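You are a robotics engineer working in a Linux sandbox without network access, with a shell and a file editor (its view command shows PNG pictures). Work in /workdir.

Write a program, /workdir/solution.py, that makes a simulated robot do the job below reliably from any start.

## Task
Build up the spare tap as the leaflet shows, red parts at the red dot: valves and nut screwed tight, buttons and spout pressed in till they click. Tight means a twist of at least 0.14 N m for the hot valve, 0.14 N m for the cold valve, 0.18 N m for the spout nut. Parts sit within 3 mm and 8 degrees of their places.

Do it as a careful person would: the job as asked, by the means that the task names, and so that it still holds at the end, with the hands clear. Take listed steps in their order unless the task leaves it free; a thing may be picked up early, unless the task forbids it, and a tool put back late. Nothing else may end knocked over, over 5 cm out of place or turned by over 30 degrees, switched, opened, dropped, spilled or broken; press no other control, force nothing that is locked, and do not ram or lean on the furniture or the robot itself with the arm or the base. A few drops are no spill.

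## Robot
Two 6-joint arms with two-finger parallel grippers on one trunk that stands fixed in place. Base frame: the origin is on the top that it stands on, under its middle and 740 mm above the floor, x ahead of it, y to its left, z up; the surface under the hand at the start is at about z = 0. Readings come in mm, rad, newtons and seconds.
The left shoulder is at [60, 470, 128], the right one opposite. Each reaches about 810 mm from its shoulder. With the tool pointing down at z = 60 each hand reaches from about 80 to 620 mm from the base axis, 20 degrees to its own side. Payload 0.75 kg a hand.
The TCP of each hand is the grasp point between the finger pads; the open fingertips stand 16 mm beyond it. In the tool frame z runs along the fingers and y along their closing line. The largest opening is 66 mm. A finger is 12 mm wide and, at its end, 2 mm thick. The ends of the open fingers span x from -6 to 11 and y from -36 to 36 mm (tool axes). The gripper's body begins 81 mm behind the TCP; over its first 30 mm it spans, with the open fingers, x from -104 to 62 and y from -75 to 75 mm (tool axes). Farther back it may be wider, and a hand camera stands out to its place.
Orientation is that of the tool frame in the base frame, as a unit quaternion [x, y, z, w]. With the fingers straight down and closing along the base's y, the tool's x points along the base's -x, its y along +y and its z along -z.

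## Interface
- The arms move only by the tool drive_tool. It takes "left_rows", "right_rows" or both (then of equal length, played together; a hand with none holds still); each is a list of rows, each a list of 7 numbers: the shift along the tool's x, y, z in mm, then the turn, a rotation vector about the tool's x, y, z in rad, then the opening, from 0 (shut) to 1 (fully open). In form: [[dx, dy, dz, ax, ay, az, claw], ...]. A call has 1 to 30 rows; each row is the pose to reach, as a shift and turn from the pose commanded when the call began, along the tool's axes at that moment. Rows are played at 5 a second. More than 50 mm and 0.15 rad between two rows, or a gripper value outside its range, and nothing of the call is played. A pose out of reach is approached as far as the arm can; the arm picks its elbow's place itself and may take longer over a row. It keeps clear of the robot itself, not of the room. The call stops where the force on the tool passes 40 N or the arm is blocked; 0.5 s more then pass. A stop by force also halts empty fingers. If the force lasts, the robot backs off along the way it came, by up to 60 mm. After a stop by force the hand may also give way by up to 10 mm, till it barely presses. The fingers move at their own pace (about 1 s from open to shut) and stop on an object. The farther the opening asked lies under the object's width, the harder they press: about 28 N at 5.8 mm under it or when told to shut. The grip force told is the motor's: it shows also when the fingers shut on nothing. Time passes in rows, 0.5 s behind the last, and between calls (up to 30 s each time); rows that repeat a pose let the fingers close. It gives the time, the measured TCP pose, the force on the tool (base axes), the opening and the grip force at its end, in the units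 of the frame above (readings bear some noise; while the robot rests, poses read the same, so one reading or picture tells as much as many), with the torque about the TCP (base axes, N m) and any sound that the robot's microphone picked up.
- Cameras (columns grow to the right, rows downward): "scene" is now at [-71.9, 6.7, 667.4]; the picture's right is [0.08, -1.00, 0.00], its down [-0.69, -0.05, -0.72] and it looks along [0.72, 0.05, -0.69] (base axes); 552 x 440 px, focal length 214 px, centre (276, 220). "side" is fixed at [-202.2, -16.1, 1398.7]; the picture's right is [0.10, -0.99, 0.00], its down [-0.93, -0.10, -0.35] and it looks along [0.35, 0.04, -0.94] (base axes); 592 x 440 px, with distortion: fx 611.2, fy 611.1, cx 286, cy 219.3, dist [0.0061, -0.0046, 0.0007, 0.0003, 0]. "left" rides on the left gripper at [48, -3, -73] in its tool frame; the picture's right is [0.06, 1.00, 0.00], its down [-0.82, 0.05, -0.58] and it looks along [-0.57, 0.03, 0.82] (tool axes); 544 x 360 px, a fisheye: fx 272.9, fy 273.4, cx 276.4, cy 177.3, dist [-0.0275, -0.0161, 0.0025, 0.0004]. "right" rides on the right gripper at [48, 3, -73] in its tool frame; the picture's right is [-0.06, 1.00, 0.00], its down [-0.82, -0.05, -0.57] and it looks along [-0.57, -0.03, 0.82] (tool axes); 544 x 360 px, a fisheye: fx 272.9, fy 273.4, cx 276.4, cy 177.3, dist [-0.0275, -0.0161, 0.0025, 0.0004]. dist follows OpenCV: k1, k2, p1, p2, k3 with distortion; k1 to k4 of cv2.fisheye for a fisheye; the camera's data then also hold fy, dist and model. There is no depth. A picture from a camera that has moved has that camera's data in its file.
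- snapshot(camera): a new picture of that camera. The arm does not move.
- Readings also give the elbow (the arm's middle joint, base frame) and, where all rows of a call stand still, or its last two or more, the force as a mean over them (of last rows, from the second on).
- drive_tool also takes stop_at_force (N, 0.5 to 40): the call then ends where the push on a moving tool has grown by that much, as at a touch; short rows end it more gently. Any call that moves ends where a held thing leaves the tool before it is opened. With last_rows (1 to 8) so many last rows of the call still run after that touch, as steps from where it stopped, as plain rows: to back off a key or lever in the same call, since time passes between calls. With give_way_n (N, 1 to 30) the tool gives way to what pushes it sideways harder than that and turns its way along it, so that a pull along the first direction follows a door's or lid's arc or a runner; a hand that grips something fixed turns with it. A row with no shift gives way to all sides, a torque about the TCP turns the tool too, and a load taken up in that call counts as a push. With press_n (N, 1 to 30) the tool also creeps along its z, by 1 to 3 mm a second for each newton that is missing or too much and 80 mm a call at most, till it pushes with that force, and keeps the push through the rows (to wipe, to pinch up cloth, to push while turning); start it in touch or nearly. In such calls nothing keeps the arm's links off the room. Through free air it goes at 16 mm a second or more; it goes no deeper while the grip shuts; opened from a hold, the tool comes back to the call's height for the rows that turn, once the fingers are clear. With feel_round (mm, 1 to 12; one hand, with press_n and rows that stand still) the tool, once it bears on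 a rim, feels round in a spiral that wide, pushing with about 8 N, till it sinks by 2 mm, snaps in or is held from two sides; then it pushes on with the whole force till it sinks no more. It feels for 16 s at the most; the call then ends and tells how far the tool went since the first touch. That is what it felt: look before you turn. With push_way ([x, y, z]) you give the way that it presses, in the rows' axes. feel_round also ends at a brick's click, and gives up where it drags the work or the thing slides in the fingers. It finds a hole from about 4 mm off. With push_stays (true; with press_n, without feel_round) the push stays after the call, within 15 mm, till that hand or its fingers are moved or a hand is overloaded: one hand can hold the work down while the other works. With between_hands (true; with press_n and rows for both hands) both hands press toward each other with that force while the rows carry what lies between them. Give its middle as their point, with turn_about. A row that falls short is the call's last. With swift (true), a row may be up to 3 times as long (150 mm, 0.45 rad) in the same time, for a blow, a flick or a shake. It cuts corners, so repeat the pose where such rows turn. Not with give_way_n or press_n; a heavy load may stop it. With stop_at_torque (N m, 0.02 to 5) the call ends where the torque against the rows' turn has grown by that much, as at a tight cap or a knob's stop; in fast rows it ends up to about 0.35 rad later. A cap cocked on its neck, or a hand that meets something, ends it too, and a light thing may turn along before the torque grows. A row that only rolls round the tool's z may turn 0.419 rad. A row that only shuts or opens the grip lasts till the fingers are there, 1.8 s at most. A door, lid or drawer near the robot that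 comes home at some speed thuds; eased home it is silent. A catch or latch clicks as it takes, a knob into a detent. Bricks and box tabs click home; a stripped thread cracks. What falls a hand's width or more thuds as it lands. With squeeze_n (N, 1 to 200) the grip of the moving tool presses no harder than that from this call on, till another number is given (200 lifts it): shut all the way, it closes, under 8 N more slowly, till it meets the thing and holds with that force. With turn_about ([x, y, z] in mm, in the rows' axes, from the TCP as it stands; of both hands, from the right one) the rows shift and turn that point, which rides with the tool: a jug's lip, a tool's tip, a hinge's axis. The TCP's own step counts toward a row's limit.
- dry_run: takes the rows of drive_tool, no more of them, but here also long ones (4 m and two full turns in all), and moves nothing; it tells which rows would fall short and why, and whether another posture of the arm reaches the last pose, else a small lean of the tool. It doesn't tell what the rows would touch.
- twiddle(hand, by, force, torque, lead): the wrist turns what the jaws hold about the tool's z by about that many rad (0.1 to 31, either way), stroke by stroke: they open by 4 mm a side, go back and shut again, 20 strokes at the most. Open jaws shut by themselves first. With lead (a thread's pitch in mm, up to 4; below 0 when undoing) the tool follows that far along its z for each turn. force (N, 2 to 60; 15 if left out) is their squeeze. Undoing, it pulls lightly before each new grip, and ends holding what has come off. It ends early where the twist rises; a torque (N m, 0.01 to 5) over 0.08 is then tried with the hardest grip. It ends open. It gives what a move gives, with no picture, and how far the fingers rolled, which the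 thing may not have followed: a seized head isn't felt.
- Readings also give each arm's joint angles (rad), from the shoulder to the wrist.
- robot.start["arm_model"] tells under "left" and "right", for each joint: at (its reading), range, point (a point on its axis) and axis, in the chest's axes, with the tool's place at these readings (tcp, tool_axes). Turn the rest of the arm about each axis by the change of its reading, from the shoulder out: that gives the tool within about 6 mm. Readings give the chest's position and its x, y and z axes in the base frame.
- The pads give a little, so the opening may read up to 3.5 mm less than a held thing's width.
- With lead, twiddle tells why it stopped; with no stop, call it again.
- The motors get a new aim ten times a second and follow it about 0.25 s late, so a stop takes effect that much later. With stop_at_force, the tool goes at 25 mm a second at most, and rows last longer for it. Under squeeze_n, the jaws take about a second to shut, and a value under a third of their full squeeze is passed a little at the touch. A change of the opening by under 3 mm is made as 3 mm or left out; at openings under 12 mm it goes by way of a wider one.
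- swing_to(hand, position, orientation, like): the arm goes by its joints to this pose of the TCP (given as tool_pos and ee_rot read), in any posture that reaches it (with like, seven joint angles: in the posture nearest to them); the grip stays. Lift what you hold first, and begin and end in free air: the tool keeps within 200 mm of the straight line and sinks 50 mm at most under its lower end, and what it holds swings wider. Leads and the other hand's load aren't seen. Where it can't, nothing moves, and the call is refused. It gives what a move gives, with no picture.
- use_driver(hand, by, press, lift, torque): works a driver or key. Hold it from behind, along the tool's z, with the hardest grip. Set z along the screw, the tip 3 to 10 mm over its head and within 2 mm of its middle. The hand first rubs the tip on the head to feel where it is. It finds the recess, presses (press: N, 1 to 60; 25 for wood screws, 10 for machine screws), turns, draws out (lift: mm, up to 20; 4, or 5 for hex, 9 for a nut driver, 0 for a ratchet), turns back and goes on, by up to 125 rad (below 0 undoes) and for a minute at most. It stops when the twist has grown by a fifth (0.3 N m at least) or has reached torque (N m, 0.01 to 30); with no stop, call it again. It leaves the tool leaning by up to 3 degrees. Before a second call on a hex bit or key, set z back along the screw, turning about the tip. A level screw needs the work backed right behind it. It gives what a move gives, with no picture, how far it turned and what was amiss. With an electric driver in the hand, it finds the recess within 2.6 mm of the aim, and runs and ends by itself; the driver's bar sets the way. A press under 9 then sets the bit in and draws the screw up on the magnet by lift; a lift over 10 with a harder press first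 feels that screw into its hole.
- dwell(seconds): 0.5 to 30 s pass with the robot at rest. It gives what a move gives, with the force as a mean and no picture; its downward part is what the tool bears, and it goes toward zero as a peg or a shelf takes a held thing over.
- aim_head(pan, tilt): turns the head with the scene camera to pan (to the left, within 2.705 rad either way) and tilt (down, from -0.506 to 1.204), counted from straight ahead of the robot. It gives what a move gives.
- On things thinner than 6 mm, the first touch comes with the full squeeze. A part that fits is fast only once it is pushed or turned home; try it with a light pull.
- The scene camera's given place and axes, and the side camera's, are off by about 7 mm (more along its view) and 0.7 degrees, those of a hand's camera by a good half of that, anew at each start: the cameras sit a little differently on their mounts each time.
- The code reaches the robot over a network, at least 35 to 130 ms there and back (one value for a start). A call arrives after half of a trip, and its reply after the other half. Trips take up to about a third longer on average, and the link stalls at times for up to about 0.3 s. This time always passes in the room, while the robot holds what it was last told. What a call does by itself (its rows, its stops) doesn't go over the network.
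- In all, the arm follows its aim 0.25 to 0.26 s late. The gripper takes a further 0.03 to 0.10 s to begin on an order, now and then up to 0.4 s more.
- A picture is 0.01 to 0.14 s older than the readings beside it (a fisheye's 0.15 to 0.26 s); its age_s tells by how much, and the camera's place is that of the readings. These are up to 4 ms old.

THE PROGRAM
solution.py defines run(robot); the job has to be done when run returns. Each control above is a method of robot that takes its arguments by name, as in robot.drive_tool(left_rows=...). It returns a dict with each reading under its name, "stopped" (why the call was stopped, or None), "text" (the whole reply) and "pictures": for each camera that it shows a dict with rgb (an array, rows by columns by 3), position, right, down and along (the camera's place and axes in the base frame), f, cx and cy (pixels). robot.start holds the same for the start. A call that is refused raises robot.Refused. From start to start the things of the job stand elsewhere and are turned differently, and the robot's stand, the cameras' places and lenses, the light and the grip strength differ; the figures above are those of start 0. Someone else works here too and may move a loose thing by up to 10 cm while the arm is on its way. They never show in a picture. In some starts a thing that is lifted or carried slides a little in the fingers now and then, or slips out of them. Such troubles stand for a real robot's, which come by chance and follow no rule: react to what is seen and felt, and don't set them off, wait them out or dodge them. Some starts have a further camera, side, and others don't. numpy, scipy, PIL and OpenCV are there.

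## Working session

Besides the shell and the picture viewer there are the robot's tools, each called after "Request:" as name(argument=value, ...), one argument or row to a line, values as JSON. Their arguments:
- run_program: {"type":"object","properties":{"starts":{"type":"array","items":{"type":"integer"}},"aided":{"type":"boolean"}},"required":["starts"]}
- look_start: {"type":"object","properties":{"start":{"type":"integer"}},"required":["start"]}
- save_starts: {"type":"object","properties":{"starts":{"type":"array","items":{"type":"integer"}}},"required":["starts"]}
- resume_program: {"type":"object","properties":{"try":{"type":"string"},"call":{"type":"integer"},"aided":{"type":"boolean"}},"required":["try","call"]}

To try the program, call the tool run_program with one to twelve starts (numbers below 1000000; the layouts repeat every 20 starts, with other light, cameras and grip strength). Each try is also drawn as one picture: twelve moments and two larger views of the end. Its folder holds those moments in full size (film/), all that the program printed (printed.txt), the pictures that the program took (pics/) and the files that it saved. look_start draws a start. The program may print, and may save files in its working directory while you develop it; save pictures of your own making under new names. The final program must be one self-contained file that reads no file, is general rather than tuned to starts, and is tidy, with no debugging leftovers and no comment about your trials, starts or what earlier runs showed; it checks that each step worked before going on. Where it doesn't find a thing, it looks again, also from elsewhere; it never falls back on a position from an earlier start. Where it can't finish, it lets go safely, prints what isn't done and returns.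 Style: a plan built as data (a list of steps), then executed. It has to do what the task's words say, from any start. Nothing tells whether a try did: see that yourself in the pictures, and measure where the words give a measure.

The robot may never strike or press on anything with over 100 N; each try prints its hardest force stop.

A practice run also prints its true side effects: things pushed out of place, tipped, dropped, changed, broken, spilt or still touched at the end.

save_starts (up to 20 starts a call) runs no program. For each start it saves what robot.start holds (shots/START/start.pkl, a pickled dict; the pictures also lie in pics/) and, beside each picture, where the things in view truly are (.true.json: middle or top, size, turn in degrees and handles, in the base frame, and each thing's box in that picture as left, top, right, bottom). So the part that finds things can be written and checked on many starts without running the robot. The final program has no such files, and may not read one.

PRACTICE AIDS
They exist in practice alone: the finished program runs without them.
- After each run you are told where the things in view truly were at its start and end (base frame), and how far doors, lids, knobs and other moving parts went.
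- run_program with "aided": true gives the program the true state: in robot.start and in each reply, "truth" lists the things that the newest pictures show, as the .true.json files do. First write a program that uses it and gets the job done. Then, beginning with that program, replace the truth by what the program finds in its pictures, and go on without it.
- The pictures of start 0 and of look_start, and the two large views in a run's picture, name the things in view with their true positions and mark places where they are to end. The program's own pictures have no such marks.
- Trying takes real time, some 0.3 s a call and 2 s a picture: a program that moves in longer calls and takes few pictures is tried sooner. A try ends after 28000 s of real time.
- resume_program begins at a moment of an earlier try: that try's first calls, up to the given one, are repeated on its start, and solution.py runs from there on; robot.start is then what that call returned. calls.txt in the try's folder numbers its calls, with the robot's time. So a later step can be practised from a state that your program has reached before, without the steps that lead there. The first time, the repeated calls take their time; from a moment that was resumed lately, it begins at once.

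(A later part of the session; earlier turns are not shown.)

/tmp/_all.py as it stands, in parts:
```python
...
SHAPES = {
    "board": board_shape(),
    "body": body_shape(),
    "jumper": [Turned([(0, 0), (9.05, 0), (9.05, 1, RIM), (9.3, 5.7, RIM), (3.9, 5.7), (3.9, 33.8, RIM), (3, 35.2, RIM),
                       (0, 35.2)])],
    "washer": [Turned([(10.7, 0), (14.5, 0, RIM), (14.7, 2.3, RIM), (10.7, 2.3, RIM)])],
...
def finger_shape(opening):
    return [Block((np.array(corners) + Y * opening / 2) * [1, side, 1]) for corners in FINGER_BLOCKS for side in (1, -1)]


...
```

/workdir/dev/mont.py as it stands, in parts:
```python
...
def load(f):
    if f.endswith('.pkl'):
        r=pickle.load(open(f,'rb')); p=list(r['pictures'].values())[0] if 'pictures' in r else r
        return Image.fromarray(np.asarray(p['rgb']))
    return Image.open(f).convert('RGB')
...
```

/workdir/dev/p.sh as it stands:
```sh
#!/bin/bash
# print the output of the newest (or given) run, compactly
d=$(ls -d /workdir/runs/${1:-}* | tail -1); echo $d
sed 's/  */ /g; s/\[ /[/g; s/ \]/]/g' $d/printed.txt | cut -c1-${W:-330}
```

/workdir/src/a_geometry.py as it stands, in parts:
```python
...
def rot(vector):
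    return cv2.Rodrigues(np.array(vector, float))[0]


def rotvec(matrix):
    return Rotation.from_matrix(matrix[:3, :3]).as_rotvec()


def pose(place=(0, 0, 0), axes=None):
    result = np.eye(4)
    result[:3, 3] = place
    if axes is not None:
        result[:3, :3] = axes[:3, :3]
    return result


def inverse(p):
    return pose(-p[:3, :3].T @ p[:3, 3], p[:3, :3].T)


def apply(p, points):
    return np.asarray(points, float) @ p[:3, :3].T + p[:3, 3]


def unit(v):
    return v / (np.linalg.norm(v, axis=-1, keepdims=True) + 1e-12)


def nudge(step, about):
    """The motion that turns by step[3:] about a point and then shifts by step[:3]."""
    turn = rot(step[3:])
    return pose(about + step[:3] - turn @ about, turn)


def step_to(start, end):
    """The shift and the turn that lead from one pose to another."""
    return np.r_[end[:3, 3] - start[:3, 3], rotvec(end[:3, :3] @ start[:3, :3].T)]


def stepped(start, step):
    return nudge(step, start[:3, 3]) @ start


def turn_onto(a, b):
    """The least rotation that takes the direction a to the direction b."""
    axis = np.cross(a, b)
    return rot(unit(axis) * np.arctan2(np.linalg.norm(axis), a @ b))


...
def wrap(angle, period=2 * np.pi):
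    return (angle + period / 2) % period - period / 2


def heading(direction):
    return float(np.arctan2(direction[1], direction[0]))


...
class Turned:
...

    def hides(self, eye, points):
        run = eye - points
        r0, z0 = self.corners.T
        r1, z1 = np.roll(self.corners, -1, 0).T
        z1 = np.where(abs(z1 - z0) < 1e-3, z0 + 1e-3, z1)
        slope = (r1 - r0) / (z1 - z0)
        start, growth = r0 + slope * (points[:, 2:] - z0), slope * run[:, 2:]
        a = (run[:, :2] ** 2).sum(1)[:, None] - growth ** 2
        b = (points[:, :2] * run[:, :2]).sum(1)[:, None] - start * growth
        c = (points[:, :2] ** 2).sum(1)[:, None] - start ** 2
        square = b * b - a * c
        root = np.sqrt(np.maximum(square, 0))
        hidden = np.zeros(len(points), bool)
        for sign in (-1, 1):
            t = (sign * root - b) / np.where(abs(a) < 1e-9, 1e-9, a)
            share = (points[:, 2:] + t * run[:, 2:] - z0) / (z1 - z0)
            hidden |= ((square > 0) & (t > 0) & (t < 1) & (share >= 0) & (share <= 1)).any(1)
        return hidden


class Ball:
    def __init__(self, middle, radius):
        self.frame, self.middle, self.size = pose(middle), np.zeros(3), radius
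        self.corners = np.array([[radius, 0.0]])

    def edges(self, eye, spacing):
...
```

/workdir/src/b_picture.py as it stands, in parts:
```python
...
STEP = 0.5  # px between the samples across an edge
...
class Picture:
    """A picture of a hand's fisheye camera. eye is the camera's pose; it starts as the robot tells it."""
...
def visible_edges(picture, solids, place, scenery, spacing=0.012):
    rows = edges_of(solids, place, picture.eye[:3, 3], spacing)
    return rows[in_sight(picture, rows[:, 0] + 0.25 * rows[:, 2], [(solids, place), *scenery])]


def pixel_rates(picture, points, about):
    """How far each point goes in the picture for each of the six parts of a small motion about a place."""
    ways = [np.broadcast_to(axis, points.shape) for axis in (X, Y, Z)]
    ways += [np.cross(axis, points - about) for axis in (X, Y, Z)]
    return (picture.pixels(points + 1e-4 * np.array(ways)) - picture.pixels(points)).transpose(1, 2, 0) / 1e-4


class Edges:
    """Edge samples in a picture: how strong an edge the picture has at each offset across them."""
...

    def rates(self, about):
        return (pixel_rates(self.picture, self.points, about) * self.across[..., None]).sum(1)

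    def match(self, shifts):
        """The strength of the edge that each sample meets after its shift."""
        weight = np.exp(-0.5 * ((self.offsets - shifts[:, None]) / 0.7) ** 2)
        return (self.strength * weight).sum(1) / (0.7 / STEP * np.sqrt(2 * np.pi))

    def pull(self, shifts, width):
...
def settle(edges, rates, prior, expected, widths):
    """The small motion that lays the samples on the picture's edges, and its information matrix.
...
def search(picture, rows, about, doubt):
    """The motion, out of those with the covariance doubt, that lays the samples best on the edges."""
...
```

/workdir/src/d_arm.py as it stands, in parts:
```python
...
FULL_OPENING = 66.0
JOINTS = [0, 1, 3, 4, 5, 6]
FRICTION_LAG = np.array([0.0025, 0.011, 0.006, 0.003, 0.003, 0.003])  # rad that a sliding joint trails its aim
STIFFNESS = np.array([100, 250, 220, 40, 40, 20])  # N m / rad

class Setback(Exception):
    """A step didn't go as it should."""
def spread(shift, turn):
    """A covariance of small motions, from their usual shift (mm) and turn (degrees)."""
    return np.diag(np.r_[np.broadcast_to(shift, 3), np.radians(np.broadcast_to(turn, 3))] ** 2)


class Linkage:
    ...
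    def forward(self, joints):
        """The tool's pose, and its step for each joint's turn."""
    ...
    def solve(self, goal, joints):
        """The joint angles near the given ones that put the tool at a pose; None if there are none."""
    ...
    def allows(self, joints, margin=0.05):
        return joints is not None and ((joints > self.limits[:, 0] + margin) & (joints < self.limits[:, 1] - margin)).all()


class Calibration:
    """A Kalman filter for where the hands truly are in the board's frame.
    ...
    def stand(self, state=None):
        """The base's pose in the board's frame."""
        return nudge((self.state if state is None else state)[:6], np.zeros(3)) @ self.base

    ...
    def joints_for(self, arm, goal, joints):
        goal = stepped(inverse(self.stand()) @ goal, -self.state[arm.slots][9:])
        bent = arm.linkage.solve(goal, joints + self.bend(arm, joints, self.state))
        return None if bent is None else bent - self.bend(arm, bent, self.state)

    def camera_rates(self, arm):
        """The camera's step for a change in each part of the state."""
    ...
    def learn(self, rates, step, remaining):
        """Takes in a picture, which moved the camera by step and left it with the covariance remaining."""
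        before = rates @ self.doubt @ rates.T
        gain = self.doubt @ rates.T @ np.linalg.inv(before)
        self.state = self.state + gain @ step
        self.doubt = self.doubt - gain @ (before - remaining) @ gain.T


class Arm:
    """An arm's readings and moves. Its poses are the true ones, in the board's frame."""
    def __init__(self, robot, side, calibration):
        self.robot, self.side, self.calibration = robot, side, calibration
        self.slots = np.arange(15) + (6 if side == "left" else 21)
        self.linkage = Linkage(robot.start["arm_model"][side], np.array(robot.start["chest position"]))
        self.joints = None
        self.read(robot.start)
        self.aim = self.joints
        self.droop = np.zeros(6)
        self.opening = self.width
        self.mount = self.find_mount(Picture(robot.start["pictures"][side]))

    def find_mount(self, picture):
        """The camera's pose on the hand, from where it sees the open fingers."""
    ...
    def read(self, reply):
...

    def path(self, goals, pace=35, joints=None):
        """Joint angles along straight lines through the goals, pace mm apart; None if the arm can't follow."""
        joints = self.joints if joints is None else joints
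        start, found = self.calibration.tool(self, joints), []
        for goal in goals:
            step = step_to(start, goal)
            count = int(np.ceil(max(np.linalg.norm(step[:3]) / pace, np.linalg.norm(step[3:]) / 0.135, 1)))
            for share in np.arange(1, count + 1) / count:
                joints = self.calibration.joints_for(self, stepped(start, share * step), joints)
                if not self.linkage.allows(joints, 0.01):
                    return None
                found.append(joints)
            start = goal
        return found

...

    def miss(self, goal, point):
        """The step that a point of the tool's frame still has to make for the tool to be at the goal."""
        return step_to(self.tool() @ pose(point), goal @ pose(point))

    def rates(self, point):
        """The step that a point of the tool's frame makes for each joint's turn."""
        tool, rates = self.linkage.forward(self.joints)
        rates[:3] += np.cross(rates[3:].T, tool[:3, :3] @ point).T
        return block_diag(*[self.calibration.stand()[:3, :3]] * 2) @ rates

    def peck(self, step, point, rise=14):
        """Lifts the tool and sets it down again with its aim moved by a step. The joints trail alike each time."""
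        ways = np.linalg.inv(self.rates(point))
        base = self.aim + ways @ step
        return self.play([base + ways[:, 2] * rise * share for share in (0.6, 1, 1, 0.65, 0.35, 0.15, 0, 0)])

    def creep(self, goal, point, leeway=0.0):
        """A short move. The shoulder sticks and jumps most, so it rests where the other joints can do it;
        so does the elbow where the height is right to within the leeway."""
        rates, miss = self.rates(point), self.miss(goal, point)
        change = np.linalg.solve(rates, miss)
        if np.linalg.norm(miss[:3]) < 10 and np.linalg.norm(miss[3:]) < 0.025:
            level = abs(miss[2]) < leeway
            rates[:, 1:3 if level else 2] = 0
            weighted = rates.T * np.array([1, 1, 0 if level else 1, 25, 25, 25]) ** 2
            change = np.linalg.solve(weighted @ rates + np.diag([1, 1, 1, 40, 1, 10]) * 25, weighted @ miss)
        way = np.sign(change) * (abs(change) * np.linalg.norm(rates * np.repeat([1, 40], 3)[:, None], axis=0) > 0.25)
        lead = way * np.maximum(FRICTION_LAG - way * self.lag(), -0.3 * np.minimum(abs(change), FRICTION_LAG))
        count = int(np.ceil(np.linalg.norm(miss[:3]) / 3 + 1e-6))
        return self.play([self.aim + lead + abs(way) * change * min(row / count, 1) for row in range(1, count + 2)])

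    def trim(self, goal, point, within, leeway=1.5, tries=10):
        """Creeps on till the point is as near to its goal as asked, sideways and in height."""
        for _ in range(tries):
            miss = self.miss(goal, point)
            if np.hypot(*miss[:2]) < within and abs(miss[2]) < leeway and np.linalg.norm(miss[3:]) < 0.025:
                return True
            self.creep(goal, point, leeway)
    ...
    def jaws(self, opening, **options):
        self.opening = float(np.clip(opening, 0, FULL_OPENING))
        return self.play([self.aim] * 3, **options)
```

View /workdir/v/a.png

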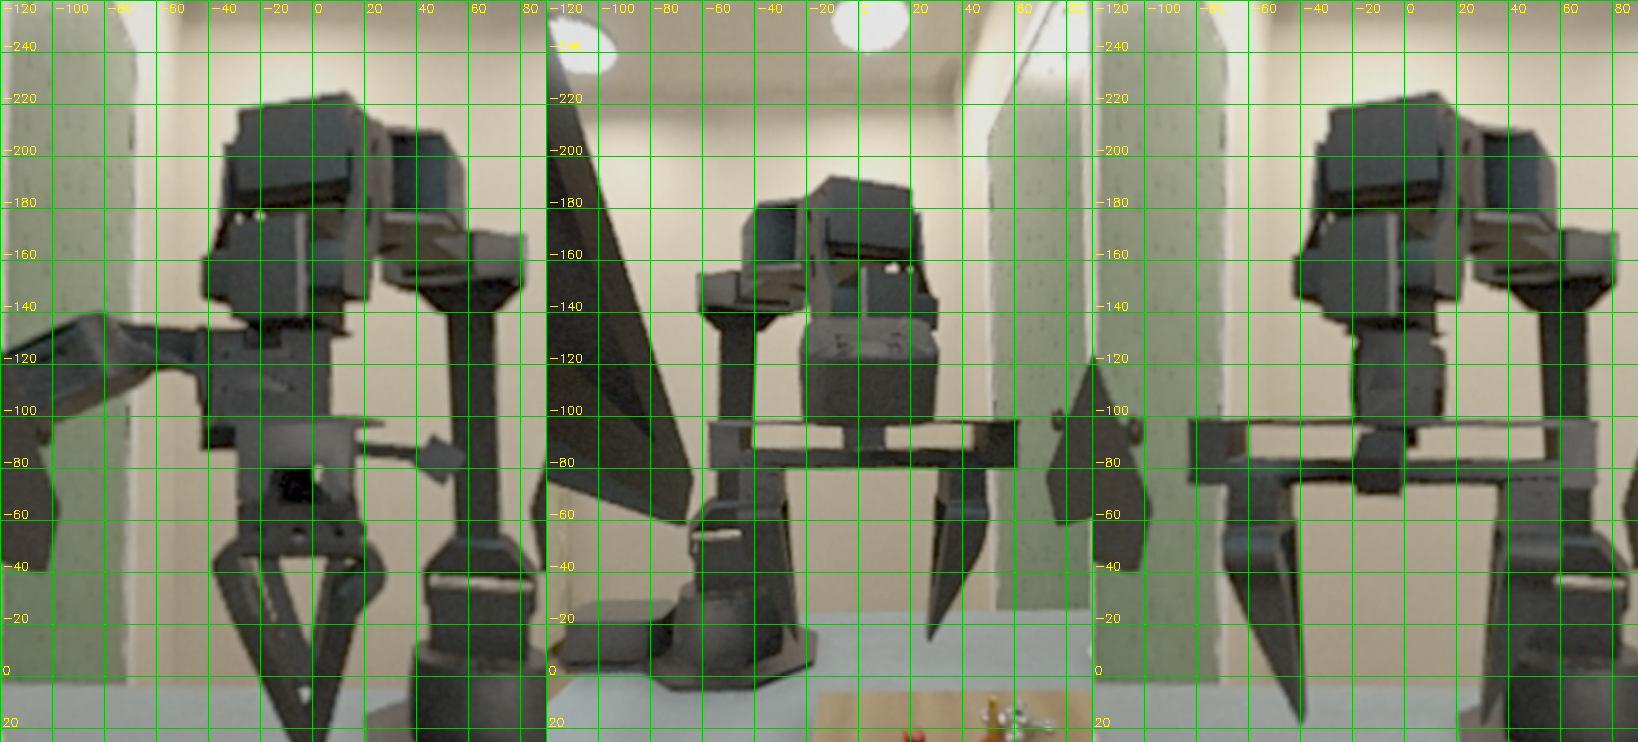

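```bash
cd /workdir/dev; for i in 12 13 14 15 16 17; do echo "# x$i"; cat x$i.py; done
```

```text
# x12
exec(open('/workdir/dev/x9.py').read().split('def experiment')[0])
def experiment(robot):
    b = restore(robot, '/workdir/runs/028_start0/ck_h.pkl'); a = b.arms['left']; at = port(b, 1, 58); VERB[0] = 0
    v = b.P['valve', 'left']; print(v.place[:3,3], b.P['head','left'].place[:3,3], b.P['shroud','left'].place[:3,3])
    tip = lambda: port(b, 1, 117.3)()
    part = b.P['button', 'left']
    xpick(b, a, part, 2.5, 36, hi=160, yaw=20); print(tr(b, 'button'), part.place[:3,3])
    xcarry(b, a, part, tip, [20], yaw=45, hi=160)
    a.move(carry_goal(a, part, tip, 6, 45), pace=10); b.look(a); rel(part, tip)
    xland(b, a, part, tip, 45, 5, name='button', tries=4)
    checkpoint(b, 'b0')
    for k in range(8):
        a.play([a.aim + np.linalg.solve(a.rates(Z), [0, 0, -2, 0, 0, 0])] * 3); b.look(a); rel(part, tip, f'push F{a.force}'); print(tr(b, 'button'))
        if a.force[2] > 22: break
    a.play([a.aim + np.linalg.solve(a.rates(Z), [0, 0, 2 * k, 0, 0, 0])] * 3)
    letgo(b, a, part, 30, lift=30); rel(part, tip); print(tr(b, 'button'))
    checkpoint(b, 'b')
    a.move(down([-130, 300, 220]))
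    a = b.arms['right']; at = port(b, 0, 64); a.mount = pose([-1.1, 0, 0]) @ a.mount
    part = b.P['seal']; b.look(a)
    a.move(down([-100, -100, 200], 30)); b.look(a)
    xpick(b, a, part, -0.3, 40, squeeze=5, hi=140, yaw=30); truth(b, 'seal')
    xcarry(b, a, part, at, [25], tol=0.5, hi=115, yaw=30)
    a.move(carry_goal(a, part, at, 8, 30), pace=10); b.look(a); rel(part, at)
    for k in range(6):
        P = part.place[:3, 3]; m = a.miss(carry_goal(a, part, at, -1.5, 30), P)
        if k: m[2] = 0; m[:2] *= 0.6; m[3:] *= 0.3
        a.peck(m, P); b.look(a); rel(part, at, f'peck F{a.force}')
        if np.linalg.norm((part.where()[:3, 3] - at())[:2]) < 0.6: break
    letgo(b, a, part, 32); rel(part, at); truth(b, 'seal')
    checkpoint(b, 'seal')
# x13
exec(open('/workdir/dev/x9.py').read().split('def experiment')[0])
def experiment(robot):
    b = restore(robot, '/workdir/runs/029_start0/ck_seal.pkl'); VERB[0] = 0
    a = b.arms['right']; at = port(b, 0, 64); part = b.P['nut']
    b.things.remove(b.P['seal'])
    xpick(b, a, part, 5, 52, dx=2.4, hi=115, yaw=-20); truth(b, 'nut')
    xcarry(b, a, part, at, [25], tol=0.6, hi=120, yaw=30)
    a.move(carry_goal(a, part, at, 7, 30), pace=10); b.look(a); rel(part, at)
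    xland(b, a, part, at, 30, 7, name='nut'); truth(b, 'seal')
    checkpoint(b, 'n2')
    screw_fine(b, a, part, at); truth(b, 'nut'); truth(b, 'seal')
    a.jaws(46); a.move(up(a.tool(), 40)); b.look(a); rel(part, at)
    checkpoint(b, 'n4')
# x14
def experiment(robot):
    b = restore(robot, '/workdir/runs/030_start0/ck_n4.pkl'); VERB[0] = 1
    a = b.arms['right']; a.opening = 60; s = b.P['spout']; b.things.remove(s)
    a.move(up(a.tool(), 30), down([-100, -100, 170], 30))
    for g in (lean([-60, -170, 150], 0, 0), lean([-30, -200, 120], 0, 15), lean([10, -200, 120], 0, 35), lean([30, -290, 120], 40, 25), lean([-20, -100, 150], -30, 25), lean([-20, -200, 150], 0, 35), lean([60, -238, 130], 0, 40)):
        a.move(g); b.look(a)
    print(tr(b, 'spout'))
    b.things.append(s); checkpoint(b, 'sp0')
# x15
def experiment(robot):
    b = restore(robot, '/workdir/runs/031_start0/ck_sp0.pkl'); VERB[0] = 1
    a = b.arms['right']; L = b.arms['left']; s = b.things[-1]; at = port(b, 0, 71.5)
    s.place = pose([112.17,-245.88,1], rot([-0.0523,-0.008,0]) @ rot(Z * (-np.pi/2 + 0.052))); s.doubt = spread([1, 1, 0.1], [0.5, 0.5, 2])
    b.look(a); G = lean([0, 0, 105], 90, 40) @ pose([-2, 0, -3]); a.opening = 40
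    a.move(s.place @ G @ pose([0, 0, -35])); b.look(a); rel(s, at)
    a.move(s.place @ G, pace=10); near(a, s.place @ G, 3 * Z, 1.0); b.look(a)
    a.jaws(0, squeeze_n=200); show(a, 'shut', s.place @ G)
    s.place = inverse(a.tool()) @ s.place; s.holder = a; s.doubt = spread([2, 2, 0.5], [1.5, 1.5, 2]); b.look(a)
    a.move(up(a.tool(), 50), pace=10); s.doubt = spread([2, 2, 0.5], [1.5, 1.5, 2]); b.look(a); print(step_to(inverse(G), s.place), tr(b, 'spout').split('[')[-1]); show(a, 'lifted')
    def goal(dz): return pose(at() + Z * dz) @ inverse(s.place)
    g = goal(75); T = a.tool()
    a.move(up(T, g[2, 3] - T[2, 3]), g); b.look(a)
    L.opening = 66
    L.move(lean([-110, 140, 130], -50, 15)); b.look(L)
    a.move(goal(20), pace=15); b.look(a); rel(s, at); s.doubt = spread([2, 2, 1.5], [1, 1, 1]); b.look(L); rel(s, at)
    print(tr(b, 'spout').split('[')[-1]); checkpoint(b, 'sp1')
# x16
def experiment(robot):
    b = restore(robot, '/workdir/runs/032_start0/ck_sp1.pkl'); VERB[0] = 0
    a = b.arms['right']; L = b.arms['left']; s = b.things[-1]; at = port(b, 0, 71.5)
    b.things.remove(b.P['head', 'left'])
    def goal(dz): return pose(at() + Z * dz) @ inverse(s.place)
    def watch(tag):
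        s.doubt = spread([1, 1, 1], [0.3, 0.3, 0.3]); b.look(L); rel(s, at, f'{tag} F{a.force} ' + tr(b, 'spout').split('[')[-1])
    L.move(lean([-130, 130, 80], -45, 10)); watch('near')
    a.move(goal(6), pace=8); watch('hover')
    for k in range(6):
        P = s.place[:3, 3]; m = a.miss(goal(-6), P)
        if k: m[2] = 0; m[:2] *= 0.7; m[3:] *= 0.3
        a.peck(m, P); watch('peck')
        if s.where()[2, 3] - at()[2] < -3: break
    for k in range(7):
        m = a.miss(goal(-11 - 5 * k), P); m[3:] = 0; d = np.linalg.solve(a.rates(P), m)
        a.play([a.aim + d / 2, a.aim + d, a.aim + d]); watch('down')
        if a.force[2] > 7: break
    checkpoint(b, 'sp2')
    for k in range(14):
        r = a.play([a.aim - a.strain(2.5 * Z)] * 3); watch('push')
        if r.get('heard') or r['stopped'] or a.force[2] > 32: print(r.get('heard')); break
    b.look(a)
    a.play([a.aim + a.strain(2.5 * k * Z)] * 3); watch('relax')
    s.place = s.where(); s.holder = None; a.jaws(40); a.move(a.tool() @ pose([0, 0, -50])); watch('free'); b.look(a)
    checkpoint(b, 'sp3')
# x17
def experiment(robot):
    b = restore(robot, '/workdir/runs/031_start0/ck_sp0.pkl'); VERB[0] = 1
    b.things.remove(b.P['head', 'left'])
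    a = b.arms['right']; s = b.things[-1]; at = port(b, 0, 71.5)
    s.place = pose([112.4,-245.8,1], rot([-0.051,-0.01,0]) @ rot(Z * (-np.pi/2 + 0.045))); s.doubt = spread([1, 1, 0.1], [0.5, 0.5, 2])
    G = lean([0, 0, 100], 180, 20) @ pose([-2, 0, -5]); a.opening = 40
    a.move(lean([20, -280, 130], 30, 25), lean([80, -320, 115], 80, 20), s.place @ pose([45, 0, 0]) @ G); b.look(a); rel(s, at)
    a.move(s.place @ G, pace=10); near(a, s.place @ G, 3 * Z, 1.0); b.look(a)
    a.jaws(0, squeeze_n=200); show(a, 'shut', s.place @ G)
    s.place = inverse(a.tool()) @ s.place; s.holder = a; s.doubt = spread([2, 2, 0.5], [1.5, 1.5, 2]); b.look(a)
    a.move(up(a.tool(), 50), pace=10); s.doubt = spread([2, 2, 0.5], [1.5, 1.5, 2]); b.look(a); print(step_to(inverse(G), s.place), tr(b, 'neck')); show(a, 'lifted')
    def goal(dz): return pose(at() + Z * dz, rot(-Z * np.pi / 2)) @ inverse(s.place)
    g = goal(22); T = a.tool(); VERB[0] = 0
    def watch(tag):
        b.look(a); rel(s, at, f'{tag} F{a.force} ' + tr(b, 'neck'))
    a.move(up(T, g[2, 3] - T[2, 3]), pose([52, -45, 0]) @ g, g); watch('over')
    a.move(goal(8), pace=8); watch('hover'); checkpoint(b, 'sp1')
    for k in range(8):
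        P = s.place[:3, 3]; m = a.miss(goal(-5), P)
        if k: m[2] = 0 if a.force[2] > 3 else m[2] / 2; m[:2] *= 0.7; m[3:] *= 0.3
        a.peck(m, P); watch('peck')
        if s.where()[2, 3] - at()[2] < -3.5: break
    else: return
    for k in range(7):
        m = a.miss(goal(-11 - 5 * k), P); m[3:] *= 0.5; m[:2] *= 0.5; d = np.linalg.solve(a.rates(P), m)
        a.play([a.aim + d / 2, a.aim + d, a.aim + d]); watch('down')
        if a.force[2] > 7: break
    checkpoint(b, 'sp2')
    for f in np.arange(8, 30, 2):
        m = a.miss(goal(0), P); m[2] = 0
        r = a.play([a.joints + 0.5 * np.linalg.solve(a.rates(P), m) + a.droop - a.strain(f * Z)] * 3); watch(f'push {f}')
        if r.get('heard') or r['stopped']: print(r.get('heard')); break
    a.play([a.joints + a.droop] * 3); watch('relax')
    checkpoint(b, 'sp3')
```

```bash
cd /workdir; for r in 027 028 029 030; do dev/p.sh $r | grep -i -E "press|push|snap|runs/" | head -14 | cut -c1-260; done; dev/p.sh 034 | tail -16 | cut -c1-250
```

```text
/workdir/runs/027_start0
/workdir/runs/028_start0
/workdir/runs/029_start0
 push F[1.5 -0.8 11.7] button rel [-0.58 -0.68 -4.83] tilt [0.37 0.37] m0.48/51
 push F[0.6 -0.8 12.9] button rel [-0.66 -0.73 -4.81] tilt [0.4 0.73] m0.49/52
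 push F[1.2 -0.8 12.8] button rel [-0.51 -0.75 -4.92] tilt [0.48 1.] m0.47/52
 push F[-0.1 1.9 14.7] button rel [-0.39 -0.79 -4.95] tilt [0.55 1.23] m0.48/52
 push F[-0.3 2.1 16.8] button rel [-0.44 -0.92 -5.16] tilt [0.45 1.49] m0.48/52
 push F[-1. 3.1 17.7] button rel [-0.3 -0.97 -5.26] tilt [0.24 1.88] m0.49/51
 push F[-1.5 2.9 18.9] button rel [-0.15 -1.09 -5.36] tilt [0.23 2.07] m0.47/54
 [294 drive_tool] heard: snap ['heard']
 push F[-1.3 3.8 18.5] button rel [-0.82 -0.59 -6.22] tilt [0.47 2.16] m0.46/54
/workdir/runs/030_start0
 try: experiment(robot)
 ~~~~~~~~~~^^^^^^^
 File "solution.py", line 1055, in experiment
 a.play([a.aim + a.strain(2.5 * k * Z)] * 3); watch('relax')
 ~~~~~~^^^^^^^^^^^^^^^^^^^^^^^^^^^^^^^^^^^^^
 File "solution.py", line 676, in play
 reply = self.read(self.robot.drive_tool(**{f"{self.side}_rows": rows}, **options))
 ~~~~~~~~~~~~~~~~~~~~~^^^^^^^^^^^^^^^^^^^^^^^^^^^^^^^^^^^^^^^^^^
 File "solution.py", line 876, in call
 r = f(**kw); s.calls += 1
 ~~~~~~~~~~~~^^
Refused: row 1 steps farther than a row can; nothing moved
```

```bash
cd /workdir; mkdir -p dev/old; cp -r src dev/old/src_v1; cp dev/devfoot.py dev/old/devfoot_v1.py; cat dev/x9.py | head -40; python3 - <<'E'
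import pickle,numpy as np
L=pickle.load(open('runs/030_start0/log.pkl','rb'))
print(L[0][2].keys())
for r in ('029','030','034','035','036'):
    L=pickle.load(open(f'runs/{r}_start0/log.pkl','rb'))
    print(r,set(str(x[2].get('stopped')) for x in L), set(str(x[2].get('heard')) for x in L))
E
grep -h -o "stopped[^|]*" runs/0[12]*/printed.txt | sort | uniq -c | sort -rn | head
```

```text
def screw_fine(b, a, part, at):
    part.place = part.where(); part.holder = None; done = 0; nut = lambda: [t for t in b.robot.truth if 'nut' in t['name']][0]['yaw']
    hi = 150; lo = -10
    for k in range(14):
        if k:
            a.jaws(46); roll(a, -np.radians(hi-yaw_of(a)), rate=0.41); part.doubt = spread([0.3,0.3,1.0],[0.5,0.5,25]); b.look(a); rel(part, at)
            g = pose(np.r_[part.place[:2,3], part.place[2,3]+5+15.8], turn_onto(a.tool()[:3,2], -Z) @ a.tool()[:3,:3]) @ pose([-2.0,0,0])
            near(a, g, 15.8*Z, 0.8, 1.5); a.jaws(0)
        ang = np.radians(yaw_of(a)-lo)
        fast = np.clip(np.radians(1390)-done, 0, ang)
        if fast > 0: roll(a, fast, fast/6.283*1.5, rate=0.25); done += fast; print('fwd', np.degrees(done), nut(), a.torque[2])
        p0 = a.tool()[:2,3]
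        for i in range(int((ang-fast)/0.04)):
            roll(a, 0.04, 0.01, rest=0); done += 0.04; print(f'{nut():.0f}:{a.torque[2]}', end=' ')
            if np.linalg.norm(a.tool()[:2,3]-p0) > 3.5: print('walked', a.width); return
        print()
def experiment(robot):
    if 'shots' not in str(robot.start.get('text')) and robot.start['t'] > 1:
        b = restore(robot, sorted(__import__('glob').glob('/workdir/runs/*/ck_r0.pkl'))[0]); a = b.arms['right']; at = port(b, 0, 64)
    else:
        b = Bench(Rec(robot)); cheat_survey(b)
        L, R = b.arms['left'], b.arms['right']
        for a in (L, R): b.look(a)
        L.move(down([-130, 300, 220])); a = R; at = port(b, 0, 64)
        checkpoint(b, 'r0')
        part = b.P['seal']
        xpick(b, a, part, -0.3, 40, squeeze=5, hi=140); truth(b, 'seal')
        xcarry(b, a, part, at, [30, 3.5, 3.5], tol=0.5, hi=115); truth(b, 'seal')
        letgo(b, a, part, 32); rel(part, at); truth(b, 'seal')
        b.things.remove(part)
    part = b.P['nut']
    xpick(b, a, part, 5, 52, dx=0.7, hi=115, yaw=30); truth(b, 'nut')
    xcarry(b, a, part, at, [30, 7], tol=0.6, hi=120, yaw=30)
    lower(b, a, part, at, [-1, -7], yaw=30); truth(b, 'nut')
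    checkpoint(b, 'n2')
    screw_fine(b, a, part, at); truth(b, 'nut'); truth(b, 'seal')
    a.jaws(46); a.move(up(a.tool(), 40)); b.look(a); rel(part, at)
    checkpoint(b, 'n4')
dict_keys(['stopped', 'text', 't', 'left_tool_pos', 'left_ee_rot', 'left_ft_force', 'left_ft_torque', 'left_grip_width', 'left_gripper_force', 'left_joint angles', 'left_elbow', 'right_tool_pos', 'right_ee_rot', 'right_ft_force', 'right_ft_torque', 'right_grip_width', 'right_gripper_force', 'right_joint angles', 'right_elbow', "right joints allow a turn about the tool's z of", 'chest position', 'chest axes', 'head pan, tilt', 'truth'])
029 {'None'} {'snap', 'None'}
030 {'None'} {'None'}
034 {'None'} {'None'}
035 {'None'} {'snap', 'None'}
036 {'None'} {'None'}
      3 stopped in row 4 (left hand): the arm was blocked (hand on something outside); the commanded pose is now the measured one 
      2 stopped in row 15 (left hand): the arm was blocked (hand on something outside); the commanded pose is now the measured one 
      2 stopped in row 1 (left hand): the held thing left the tool; the commanded pose is now the measured one 
      1 stopped: the twist at the wrist rose to the torque asked for ['fingers rolled', 'strokes']
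      1 stopped': None, 'left_tool_pos': [325.0, 62.4, 108.0], 'left_ee_rot': [0.999, 0.044, -0.016, -0.012], 'left_ft_force': [2.2, -1.6, 0.9], 'left_mean force': [1.4, -2.01, 1.06], 'left_ft_torque': [0.06, 0.05, 0.02], 'left_grip_width': 56.4, 'left_gripper_force': 0.0, 'left_joint angles': [0.988, 0.51, 0.0, 1.239, 0.014, 1.429, -2.068], 'left_elbow': [168.8, 304.0, 361.0]}
      1 stopped': None, 'left_tool_pos': [324.6, 61.2, 118.6], 'left_ee_rot': [0.999, 0.043, -0.018, -0.007], 'left_ft_force': [2.1, -2.9, 0.3], 'left_mean force': [1.69, -2.24, 0.82], 'left_ft_torque': [0.07, 0.0, -0.04], 'left_grip_width': 32.6, 'left_gripper_force': 0.0, 'left_joint angles': [0.986, 0.503, 0.0, 1.216, 0.024, 1.454, -2.072], 'left_elbow': [168.1, 306.0, 361.9]}
      1 stopped': 'the twist at the wrist rose to the torque asked for', 'left_tool_pos': [326.0, 62.7, 97.0], 'left_ee_rot': [-0.314, 0.949, 0.014, -0.014], 'left_ft_force': [-0.4, 0.0, -0.3], 'left_mean force': [-0.27, 0.32, -0.07], 'left_ft_torque': [-0.06, -0.06, 0.02], 'left_grip_width': 57.5, 'left_gripper_force': 0.1, 'left_joint angles': [0.984, 0.517, 0.0, 1.265, 0.021, 1.393, 1.618], 'left_elbow': [171.2, 303.9, 360.1]}
      1 stopped in row 7 (left hand): the arm was blocked (hand on something outside); the commanded pose is now the measured one 
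      1 stopped in row 6 (left hand): the arm was blocked (hand on something outside); the commanded pose is now the measured one 
      1 stopped in row 3 (left hand): the torque grew by the amount asked; the commanded pose is now the measured one 
```

```bash
cd /workdir; python3 - <<'E'
s=open('src/d_arm.py').read()
a=s.index('    def path(self, goals'); b=s.index('    def miss(self, goal, point)')
new='''    def posture(self, goal):
        """The joint angles for a pose, with the wrist bent as at the start; None if it is out of easy reach."""
        joints = self.linkage.rest.copy()
        shoulder = apply(self.calibration.stand(), self.linkage.points[1])
        joints[0] -= wrap(heading(goal[:3, 3] - shoulder) - heading(self.calibration.tool(self, joints)[:3, 3] - shoulder))
        joints[5] += heading((inverse(self.calibration.tool(self, joints)) @ goal)[:3, 1]) - np.pi / 2
        joints = self.calibration.joints_for(self, goal, joints)
        if joints is not None:
            joints[5] = wrap(joints[5])
        return joints if self.linkage.allows(joints) and joints[2] > LEAST_ELBOW else None

    def path(self, goals, pace=35, joints=None):
        """Joint angles along straight lines through the goals, pace mm apart; None if the arm can't follow."""
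        joints = self.joints if joints is None else joints
        start, found = self.calibration.tool(self, joints), []
        for goal in goals:
            step = step_to(start, goal)
            count = int(np.ceil(max(np.linalg.norm(step[:3]) / pace, np.linalg.norm(step[3:]) / 0.12, 1)))
            for share in np.arange(1, count + 1) / count:
                joints = self.calibration.joints_for(self, stepped(start, share * step), joints)
                if not self.linkage.allows(joints, 0.01):
                    return None
                found.append(joints)
            start = goal
        return found

    def sweep(self, start, end, shift=45, turn=0.14):
        """Joint angles that run evenly from one posture to another, in steps that fit into rows."""
        rates = self.linkage.forward((start + end) / 2)[1] @ (end - start)
        count = int(np.ceil(max(np.linalg.norm(rates[:3]) / shift, np.linalg.norm(rates[3:]) / turn, 1)))
        return list(np.linspace(start, end, count + 1)[1:])

    def send(self, rows, aim, **options):
        rows = [[*map(float, row), self.opening / FULL_OPENING] for row in rows]
        reply = self.read(self.robot.drive_tool(**{f"{self.side}_rows": rows}, **options))
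        self.aim = self.joints if reply["stopped"] else aim
        self.adrift = self.adrift or bool(reply["stopped"])
        self.sounds += [reply["heard"]] if reply.get("heard") else []
        return reply

    def play(self, aims, **options):
        """Sends the joints' aims as rows."""
        aims = [aim for start, end in zip([self.aim, *aims], aims) for aim in self.sweep(start, end)]
        for first in range(0, len(aims), 30):
            back = inverse(self.linkage.forward(self.aim)[0])
            moves = [back @ self.linkage.forward(aim)[0] for aim in aims[first:first + 30]]
            rows = [np.r_[move[:3, 3], rotvec(move)] for move in moves]
            stopped = self.send(rows, aims[first:first + 30][-1], **options)["stopped"]
            if stopped:
                raise Setback(f"the {self.side} arm stopped: {stopped}")

    def anchor(self):
        """After a stop the robot's aim isn't known exactly; a swing to the present pose sets it anew."""
        tool = self.linkage.forward(self.joints)[0]
        self.aim, self.adrift, self.droop = self.joints, False, np.zeros(6)
        self.read(self.robot.swing_to(
            hand=self.side, position=tool[:3, 3].tolist(), like=np.insert(self.joints, 2, 0).tolist(),
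            orientation=Rotation.from_matrix(tool[:3, :3]).as_quat().tolist()))

    def lag(self):
        return self.aim - self.droop - self.joints

    def follow(self, path, **options):
        """Follows joint angles in free air. The aims run ahead by what the joints' friction holds back."""
        aims, last = [], self.joints
        lead = np.clip(self.lag(), -FRICTION_LAG, FRICTION_LAG)
        for joints in path:
            sliding = np.clip((joints - last) / FRICTION_LAG, -1, 1)
            lead = lead + abs(sliding) * (np.sign(sliding) * FRICTION_LAG - lead)
            aims.append(joints + lead + self.droop)
            last = joints
        self.play(aims + aims[-1:], **options)
        self.droop = self.droop + 0.25 * abs(sliding) * np.clip(last - self.joints, -FRICTION_LAG, FRICTION_LAG)

    def move(self, *goals, pace=35, **options):
        path = self.path(goals, pace)
        if path is None:
            raise Setback(f"the {self.side} arm can't reach that far")
        self.follow(path, **options)

'''
s=s[:a]+new+s[b:]
a=s.index('    def peck(self'); b=s.index('    def creep(self')
new='''    def peck(self, step, point, rise=14):
        """Lifts the tool and sets it down again with its aim moved by a step. The joints trail alike each time."""
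        ways = np.linalg.inv(self.rates(point))
        base = self.aim + ways @ step
        self.play([base + ways[:, 2] * rise * share for share in (0.6, 1, 1, 0.65, 0.35, 0.15, 0, 0)])

    def shift(self, step, point):
        """Moves the aim by a step, slowly; the tool may be in touch."""
        count = int(np.ceil(np.linalg.norm(step[:3]) / 3 + 1e-6))
        aim = self.aim + np.linalg.solve(self.rates(point), step)
        self.play([*np.linspace(self.aim, aim, count + 1)[1:], aim])

    def bear(self, force, point):
        """Moves the aim toward where a point of the tool's frame bears just this force, given in the base's axes."""
        tool, rates = self.linkage.forward(self.joints)
        lever = tool[:3, :3] @ point / 1000
        missing = np.r_[(force - self.force) / 1000, np.cross(lever, force) - self.torque]
        self.play([self.aim - 0.6 * missing @ rates / STIFFNESS] * 2)

    def roll(self, angle, sink=0.0, rate=0.4, **options):
        """Turns the tool about its z axis and sinks along it. Tells whether something stopped it."""
        count = int(np.ceil(abs(angle) / rate + 1e-6))
        rows = [np.array([0, 0, sink, 0, 0, angle]) * min(row / count, 1) for row in range(1, count + 2)]
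        aim = self.linkage.forward(self.aim)[0] @ pose(sink * Z, rot(angle * Z))
        return self.send(rows, self.linkage.solve(aim, self.aim + angle * np.eye(6)[5]), **options)["stopped"]

'''
s=s[:a]+new+s[b:]
s=s.replace("        return self.play([self.aim + lead + abs(way)","        self.play([self.aim + lead + abs(way)")
s=s.replace("        return self.play([self.aim] * 3, **options)","        self.send(np.zeros((3, 6)), self.aim, **options)")
s=s.replace("        self.droop = np.zeros(6)\n        self.opening = self.width\n","        self.droop = np.zeros(6)\n        self.adrift = False\n        self.sounds = []\n        self.opening = self.width\n")
s=s.replace("JOINTS = [0, 1, 3, 4, 5, 6]\n","JOINTS = [0, 1, 3, 4, 5, 6]\nLEAST_ELBOW = 0.45  # rad; a straighter arm is hard to steer\n")
open('src/d_arm.py','w').write(s)

s=open('src/a_geometry.py').read()
s=s.replace('''    def hides(self, eye, points):
        run = eye - points
''','''    def skin(self):
        rings = [np.linspace(a, b, int(np.linalg.norm(b - a) / 7) + 1, endpoint=False)
                 for a, b in zip(self.corners, np.roll(self.corners, -1, 0)) if max(a[0], b[0]) > 0]
        return np.array([(r * np.cos(a), r * np.sin(a), z) for r, z in np.concatenate(rings)
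                         for a in np.linspace(0, 2 * np.pi, int(r) + 3, endpoint=False)])

    def hides(self, eye, points):
        run = eye - points
''')
s=s.replace('''    def hides(self, eye, points):
        way = unit(eye - points)
''','''    def skin(self):
        return self.size * np.array([X, Y, Z, -X, -Y, -Z])

    def hides(self, eye, points):
        way = unit(eye - points)
''')
s=s.replace("        self.corners = np.array([[radius, 0.0]])\n","")
s=s.replace('''    def hides(self, eye, points):
        outside = points @''','''    def skin(self):
        return np.concatenate([self.corners] + [np.linspace(a, b, int(np.linalg.norm(b - a) / 7) + 2) for a, b, _ in self.lines])

    def gaps(self, points):
        """About how far each point lies outside."""
        return (self.planes[:, :3] @ points.T + self.planes[:, 3:]).max(0)

    def hides(self, eye, points):
        outside = points @''')
s=s.replace('''def turn_onto(a, b):''','''def turning(frame):
    """The matrix that takes a step from a frame's axes to those around it."""
    return block_diag(frame[:3, :3], frame[:3, :3])


def raised(p, height):
    return pose(height * Z) @ p


def turn_onto(a, b):''')
open('src/a_geometry.py','w').write(s)
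E
sed -i 's/return block_diag(\*\[self.calibration.stand()\[:3, :3\]\] \* 2) @ rates/return turning(self.calibration.stand()) @ rates/' src/d_arm.py
cat > src/e_bench.py <<'E'


# ---------------------------------------------------------------------------
# The bench: where the things are, kept up to date from the hands' pictures
# ---------------------------------------------------------------------------

STANDING = spread([0.25, 0.25, 0.05], [0.05, 0.05, 0.1])
IN_HAND = spread([0.5, 0.2, 0.3], [0.7, 1.2, 0.5])
FAIR_MATCH = 0.12


class Thing:
    """A thing's place and doubt are in the board's frame or, while an arm holds it, in that tool's frame."""

    def __init__(self, kind, place, doubt, colour=None):
        self.kind, self.colour, self.solids = kind, colour, SHAPES[kind]
        self.skin = np.concatenate([apply(solid.frame, solid.skin()) for solid in self.solids])
        self.place, self.doubt = place, doubt
        self.holder = None
        self.seen = False

    def where(self):
        return self.place if self.holder is None else self.holder.tool() @ self.place

    def hand_to(self, holder, doubt):
        place, self.holder, self.doubt = self.where(), holder, doubt
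        self.place = place if holder is None else inverse(holder.tool()) @ place


class Sighting:
    """A fit of a hand's camera, and of all things in its view, to one picture."""

    def __init__(self, things, arm, picture, camera_doubt):
        self.arm, self.picture = arm, picture
        self.expected = picture.eye = arm.tool() @ arm.mount
        self.places = {thing: thing.place for thing in things}
        self.doubts = {thing: thing.doubt + (IN_HAND if thing.holder else STANDING * (thing.kind != "board"))
                       for thing in things}
        self.matches, self.samples, self.match, self.camera_doubt = {}, {}, 0.0, camera_doubt
        firm = [thing for thing in things if not thing.holder and np.trace(thing.doubt[:3, :3]) < 5]
        self.search_camera(firm)
        self.search_things([thing for thing in things if thing not in firm])
        self.refine(things, camera_doubt)

    def frame(self, thing):
        if thing.holder is self.arm:
            return self.picture.eye @ inverse(self.arm.mount)
        return thing.holder.tool() if thing.holder else np.eye(4)

    def where(self, thing):
        return self.frame(thing) @ self.places[thing]

    def scenery(self, but=None):
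        fingers = finger_shape(self.arm.width), self.picture.eye @ inverse(self.arm.mount)
        return [fingers] + [(thing.solids, self.where(thing)) for thing in self.places if thing is not but]

    def outlines(self, things):
        found = {thing: visible_edges(self.picture, thing.solids, self.where(thing), self.scenery(thing)) for thing in things}
        return {thing: rows for thing, rows in found.items() if len(rows) >= 8}

    def search_camera(self, things):
        rows = np.concatenate([np.zeros((0, 3, 3)), *self.outlines(things).values()])
        if len(rows) >= 30:
            eye = self.expected[:3, 3]
            self.picture.eye = inverse(nudge(search(self.picture, rows, eye, self.camera_doubt), eye)) @ self.expected

    def search_things(self, things):
        for thing, rows in self.outlines(things).items():
            axes = turning(self.frame(thing))
            step = search(self.picture, rows, self.where(thing)[:3, 3], axes @ self.doubts[thing] @ axes.T)
            self.places[thing] = stepped(self.places[thing], axes.T @ step)

    def refine(self, things, camera_doubt):
        picture = self.picture
        for widths in ((3, 2, 1.3), (1.3, 0.9)):
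            outlines = self.outlines(things)
            if not outlines:
                return
            edges = Edges(picture, np.concatenate(list(outlines.values())), 7)
            owner = np.repeat(np.arange(len(outlines)), [len(rows) for rows in outlines.values()])
            standing = np.array([thing.holder is not self.arm for thing in outlines])[owner]
            rates = np.zeros((len(owner), 1 + len(outlines), 6))
            rates[:, 0] = -edges.rates(picture.eye[:3, 3]) * standing[:, None]
            for i, thing in enumerate(outlines):
                rates[owner == i, 1 + i] = edges.rates(self.where(thing)[:3, 3], owner == i) @ turning(self.frame(thing))
            rates = rates.reshape(len(owner), -1)
            prior = block_diag(*[np.linalg.inv(doubt) for doubt in [camera_doubt] + [self.doubts[t] for t in outlines]])
            back = [step_to(picture.eye, self.expected)] + [step_to(self.places[t], t.place) for t in outlines]
            step, known = settle(edges, rates, prior, np.concatenate(back), widths)
            picture.eye = stepped(picture.eye, step[:6])
            for thing, own in zip(outlines, step[6:].reshape(-1, 6)):
                self.places[thing] = stepped(self.places[thing], own)
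        matches, remaining = edges.match(rates @ step), np.linalg.inv(known)
        self.camera_doubt = remaining[:6, :6]
        self.match = matches[standing].sum() / (standing.sum() + 10)
        for i, thing in enumerate(outlines):
            self.doubts[thing] = remaining[6 * i + 6:6 * i + 12, 6 * i + 6:6 * i + 12]
            self.matches[thing], self.samples[thing] = matches[owner == i].mean(), (owner == i).sum()


class Bench:
    def __init__(self, robot):
        self.robot = robot
        self.calibration = Calibration(np.eye(4), spread([1, 1, 2], [0.2, 0.2, 0.2]))
        self.arms = {side: Arm(robot, side, self.calibration) for side in ("left", "right")}
        self.board = Thing("board", np.eye(4), spread(0.01, 0.001))
        self.body = Thing("body", pose([10, 0, 0]), spread([0.5, 0.5, 0.05], [0.05, 0.05, 0.3]))
        self.things = [self.board, self.body]

    def snapshot(self, arm):
        picture = Picture(self.robot.snapshot(camera=arm.side)["pictures"][arm.side])
        picture.eye = arm.tool() @ arm.mount
        return picture

    def look(self, arm, picture=None):
        """Takes a picture and learns from it where the hand is, and the things that match it."""
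        picture = picture or self.snapshot(arm)
        rates = self.calibration.camera_rates(arm)
        sighting = Sighting(self.things, arm, picture, rates @ self.calibration.doubt @ rates.T)
        if sighting.match > FAIR_MATCH:
            self.calibration.learn(rates, step_to(sighting.expected, picture.eye), sighting.camera_doubt)
        for thing in self.things:
            thing.seen = sighting.matches.get(thing, 0) > FAIR_MATCH and (thing.holder or sighting.match > FAIR_MATCH)
            if thing.seen:
                thing.place, thing.doubt = sighting.places[thing], sighting.doubts[thing]
        return sighting
E
python3 - <<'E'
s=open('/workdir/src/b_picture.py').read()
s=s.replace('''    def rates(self, about):
        return (pixel_rates(self.picture, self.points, about) * self.across[..., None]).sum(1)
''','''    def rates(self, about, chosen=slice(None)):
        return (pixel_rates(self.picture, self.points[chosen], about) * self.across[chosen, :, None]).sum(1)
''')
s=s.replace('''        """The strength of the edge that each sample meets after its shift."""
        weight = np.exp(-0.5 * ((self.offsets - shifts[:, None]) / 0.7) ** 2)
        return (self.strength * weight).sum(1) / (0.7 / STEP * np.sqrt(2 * np.pi))
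''','''        """How much stronger an edge each sample meets after its shift than it would by chance."""
        weight = np.exp(-0.5 * ((self.offsets - shifts[:, None]) / 0.7) ** 2)
        return (self.strength * weight).sum(1) / (0.7 / STEP * np.sqrt(2 * np.pi)) - self.strength.mean(1)
''')
open('/workdir/src/b_picture.py','w').write(s)
E
```

```text
(no output)
```

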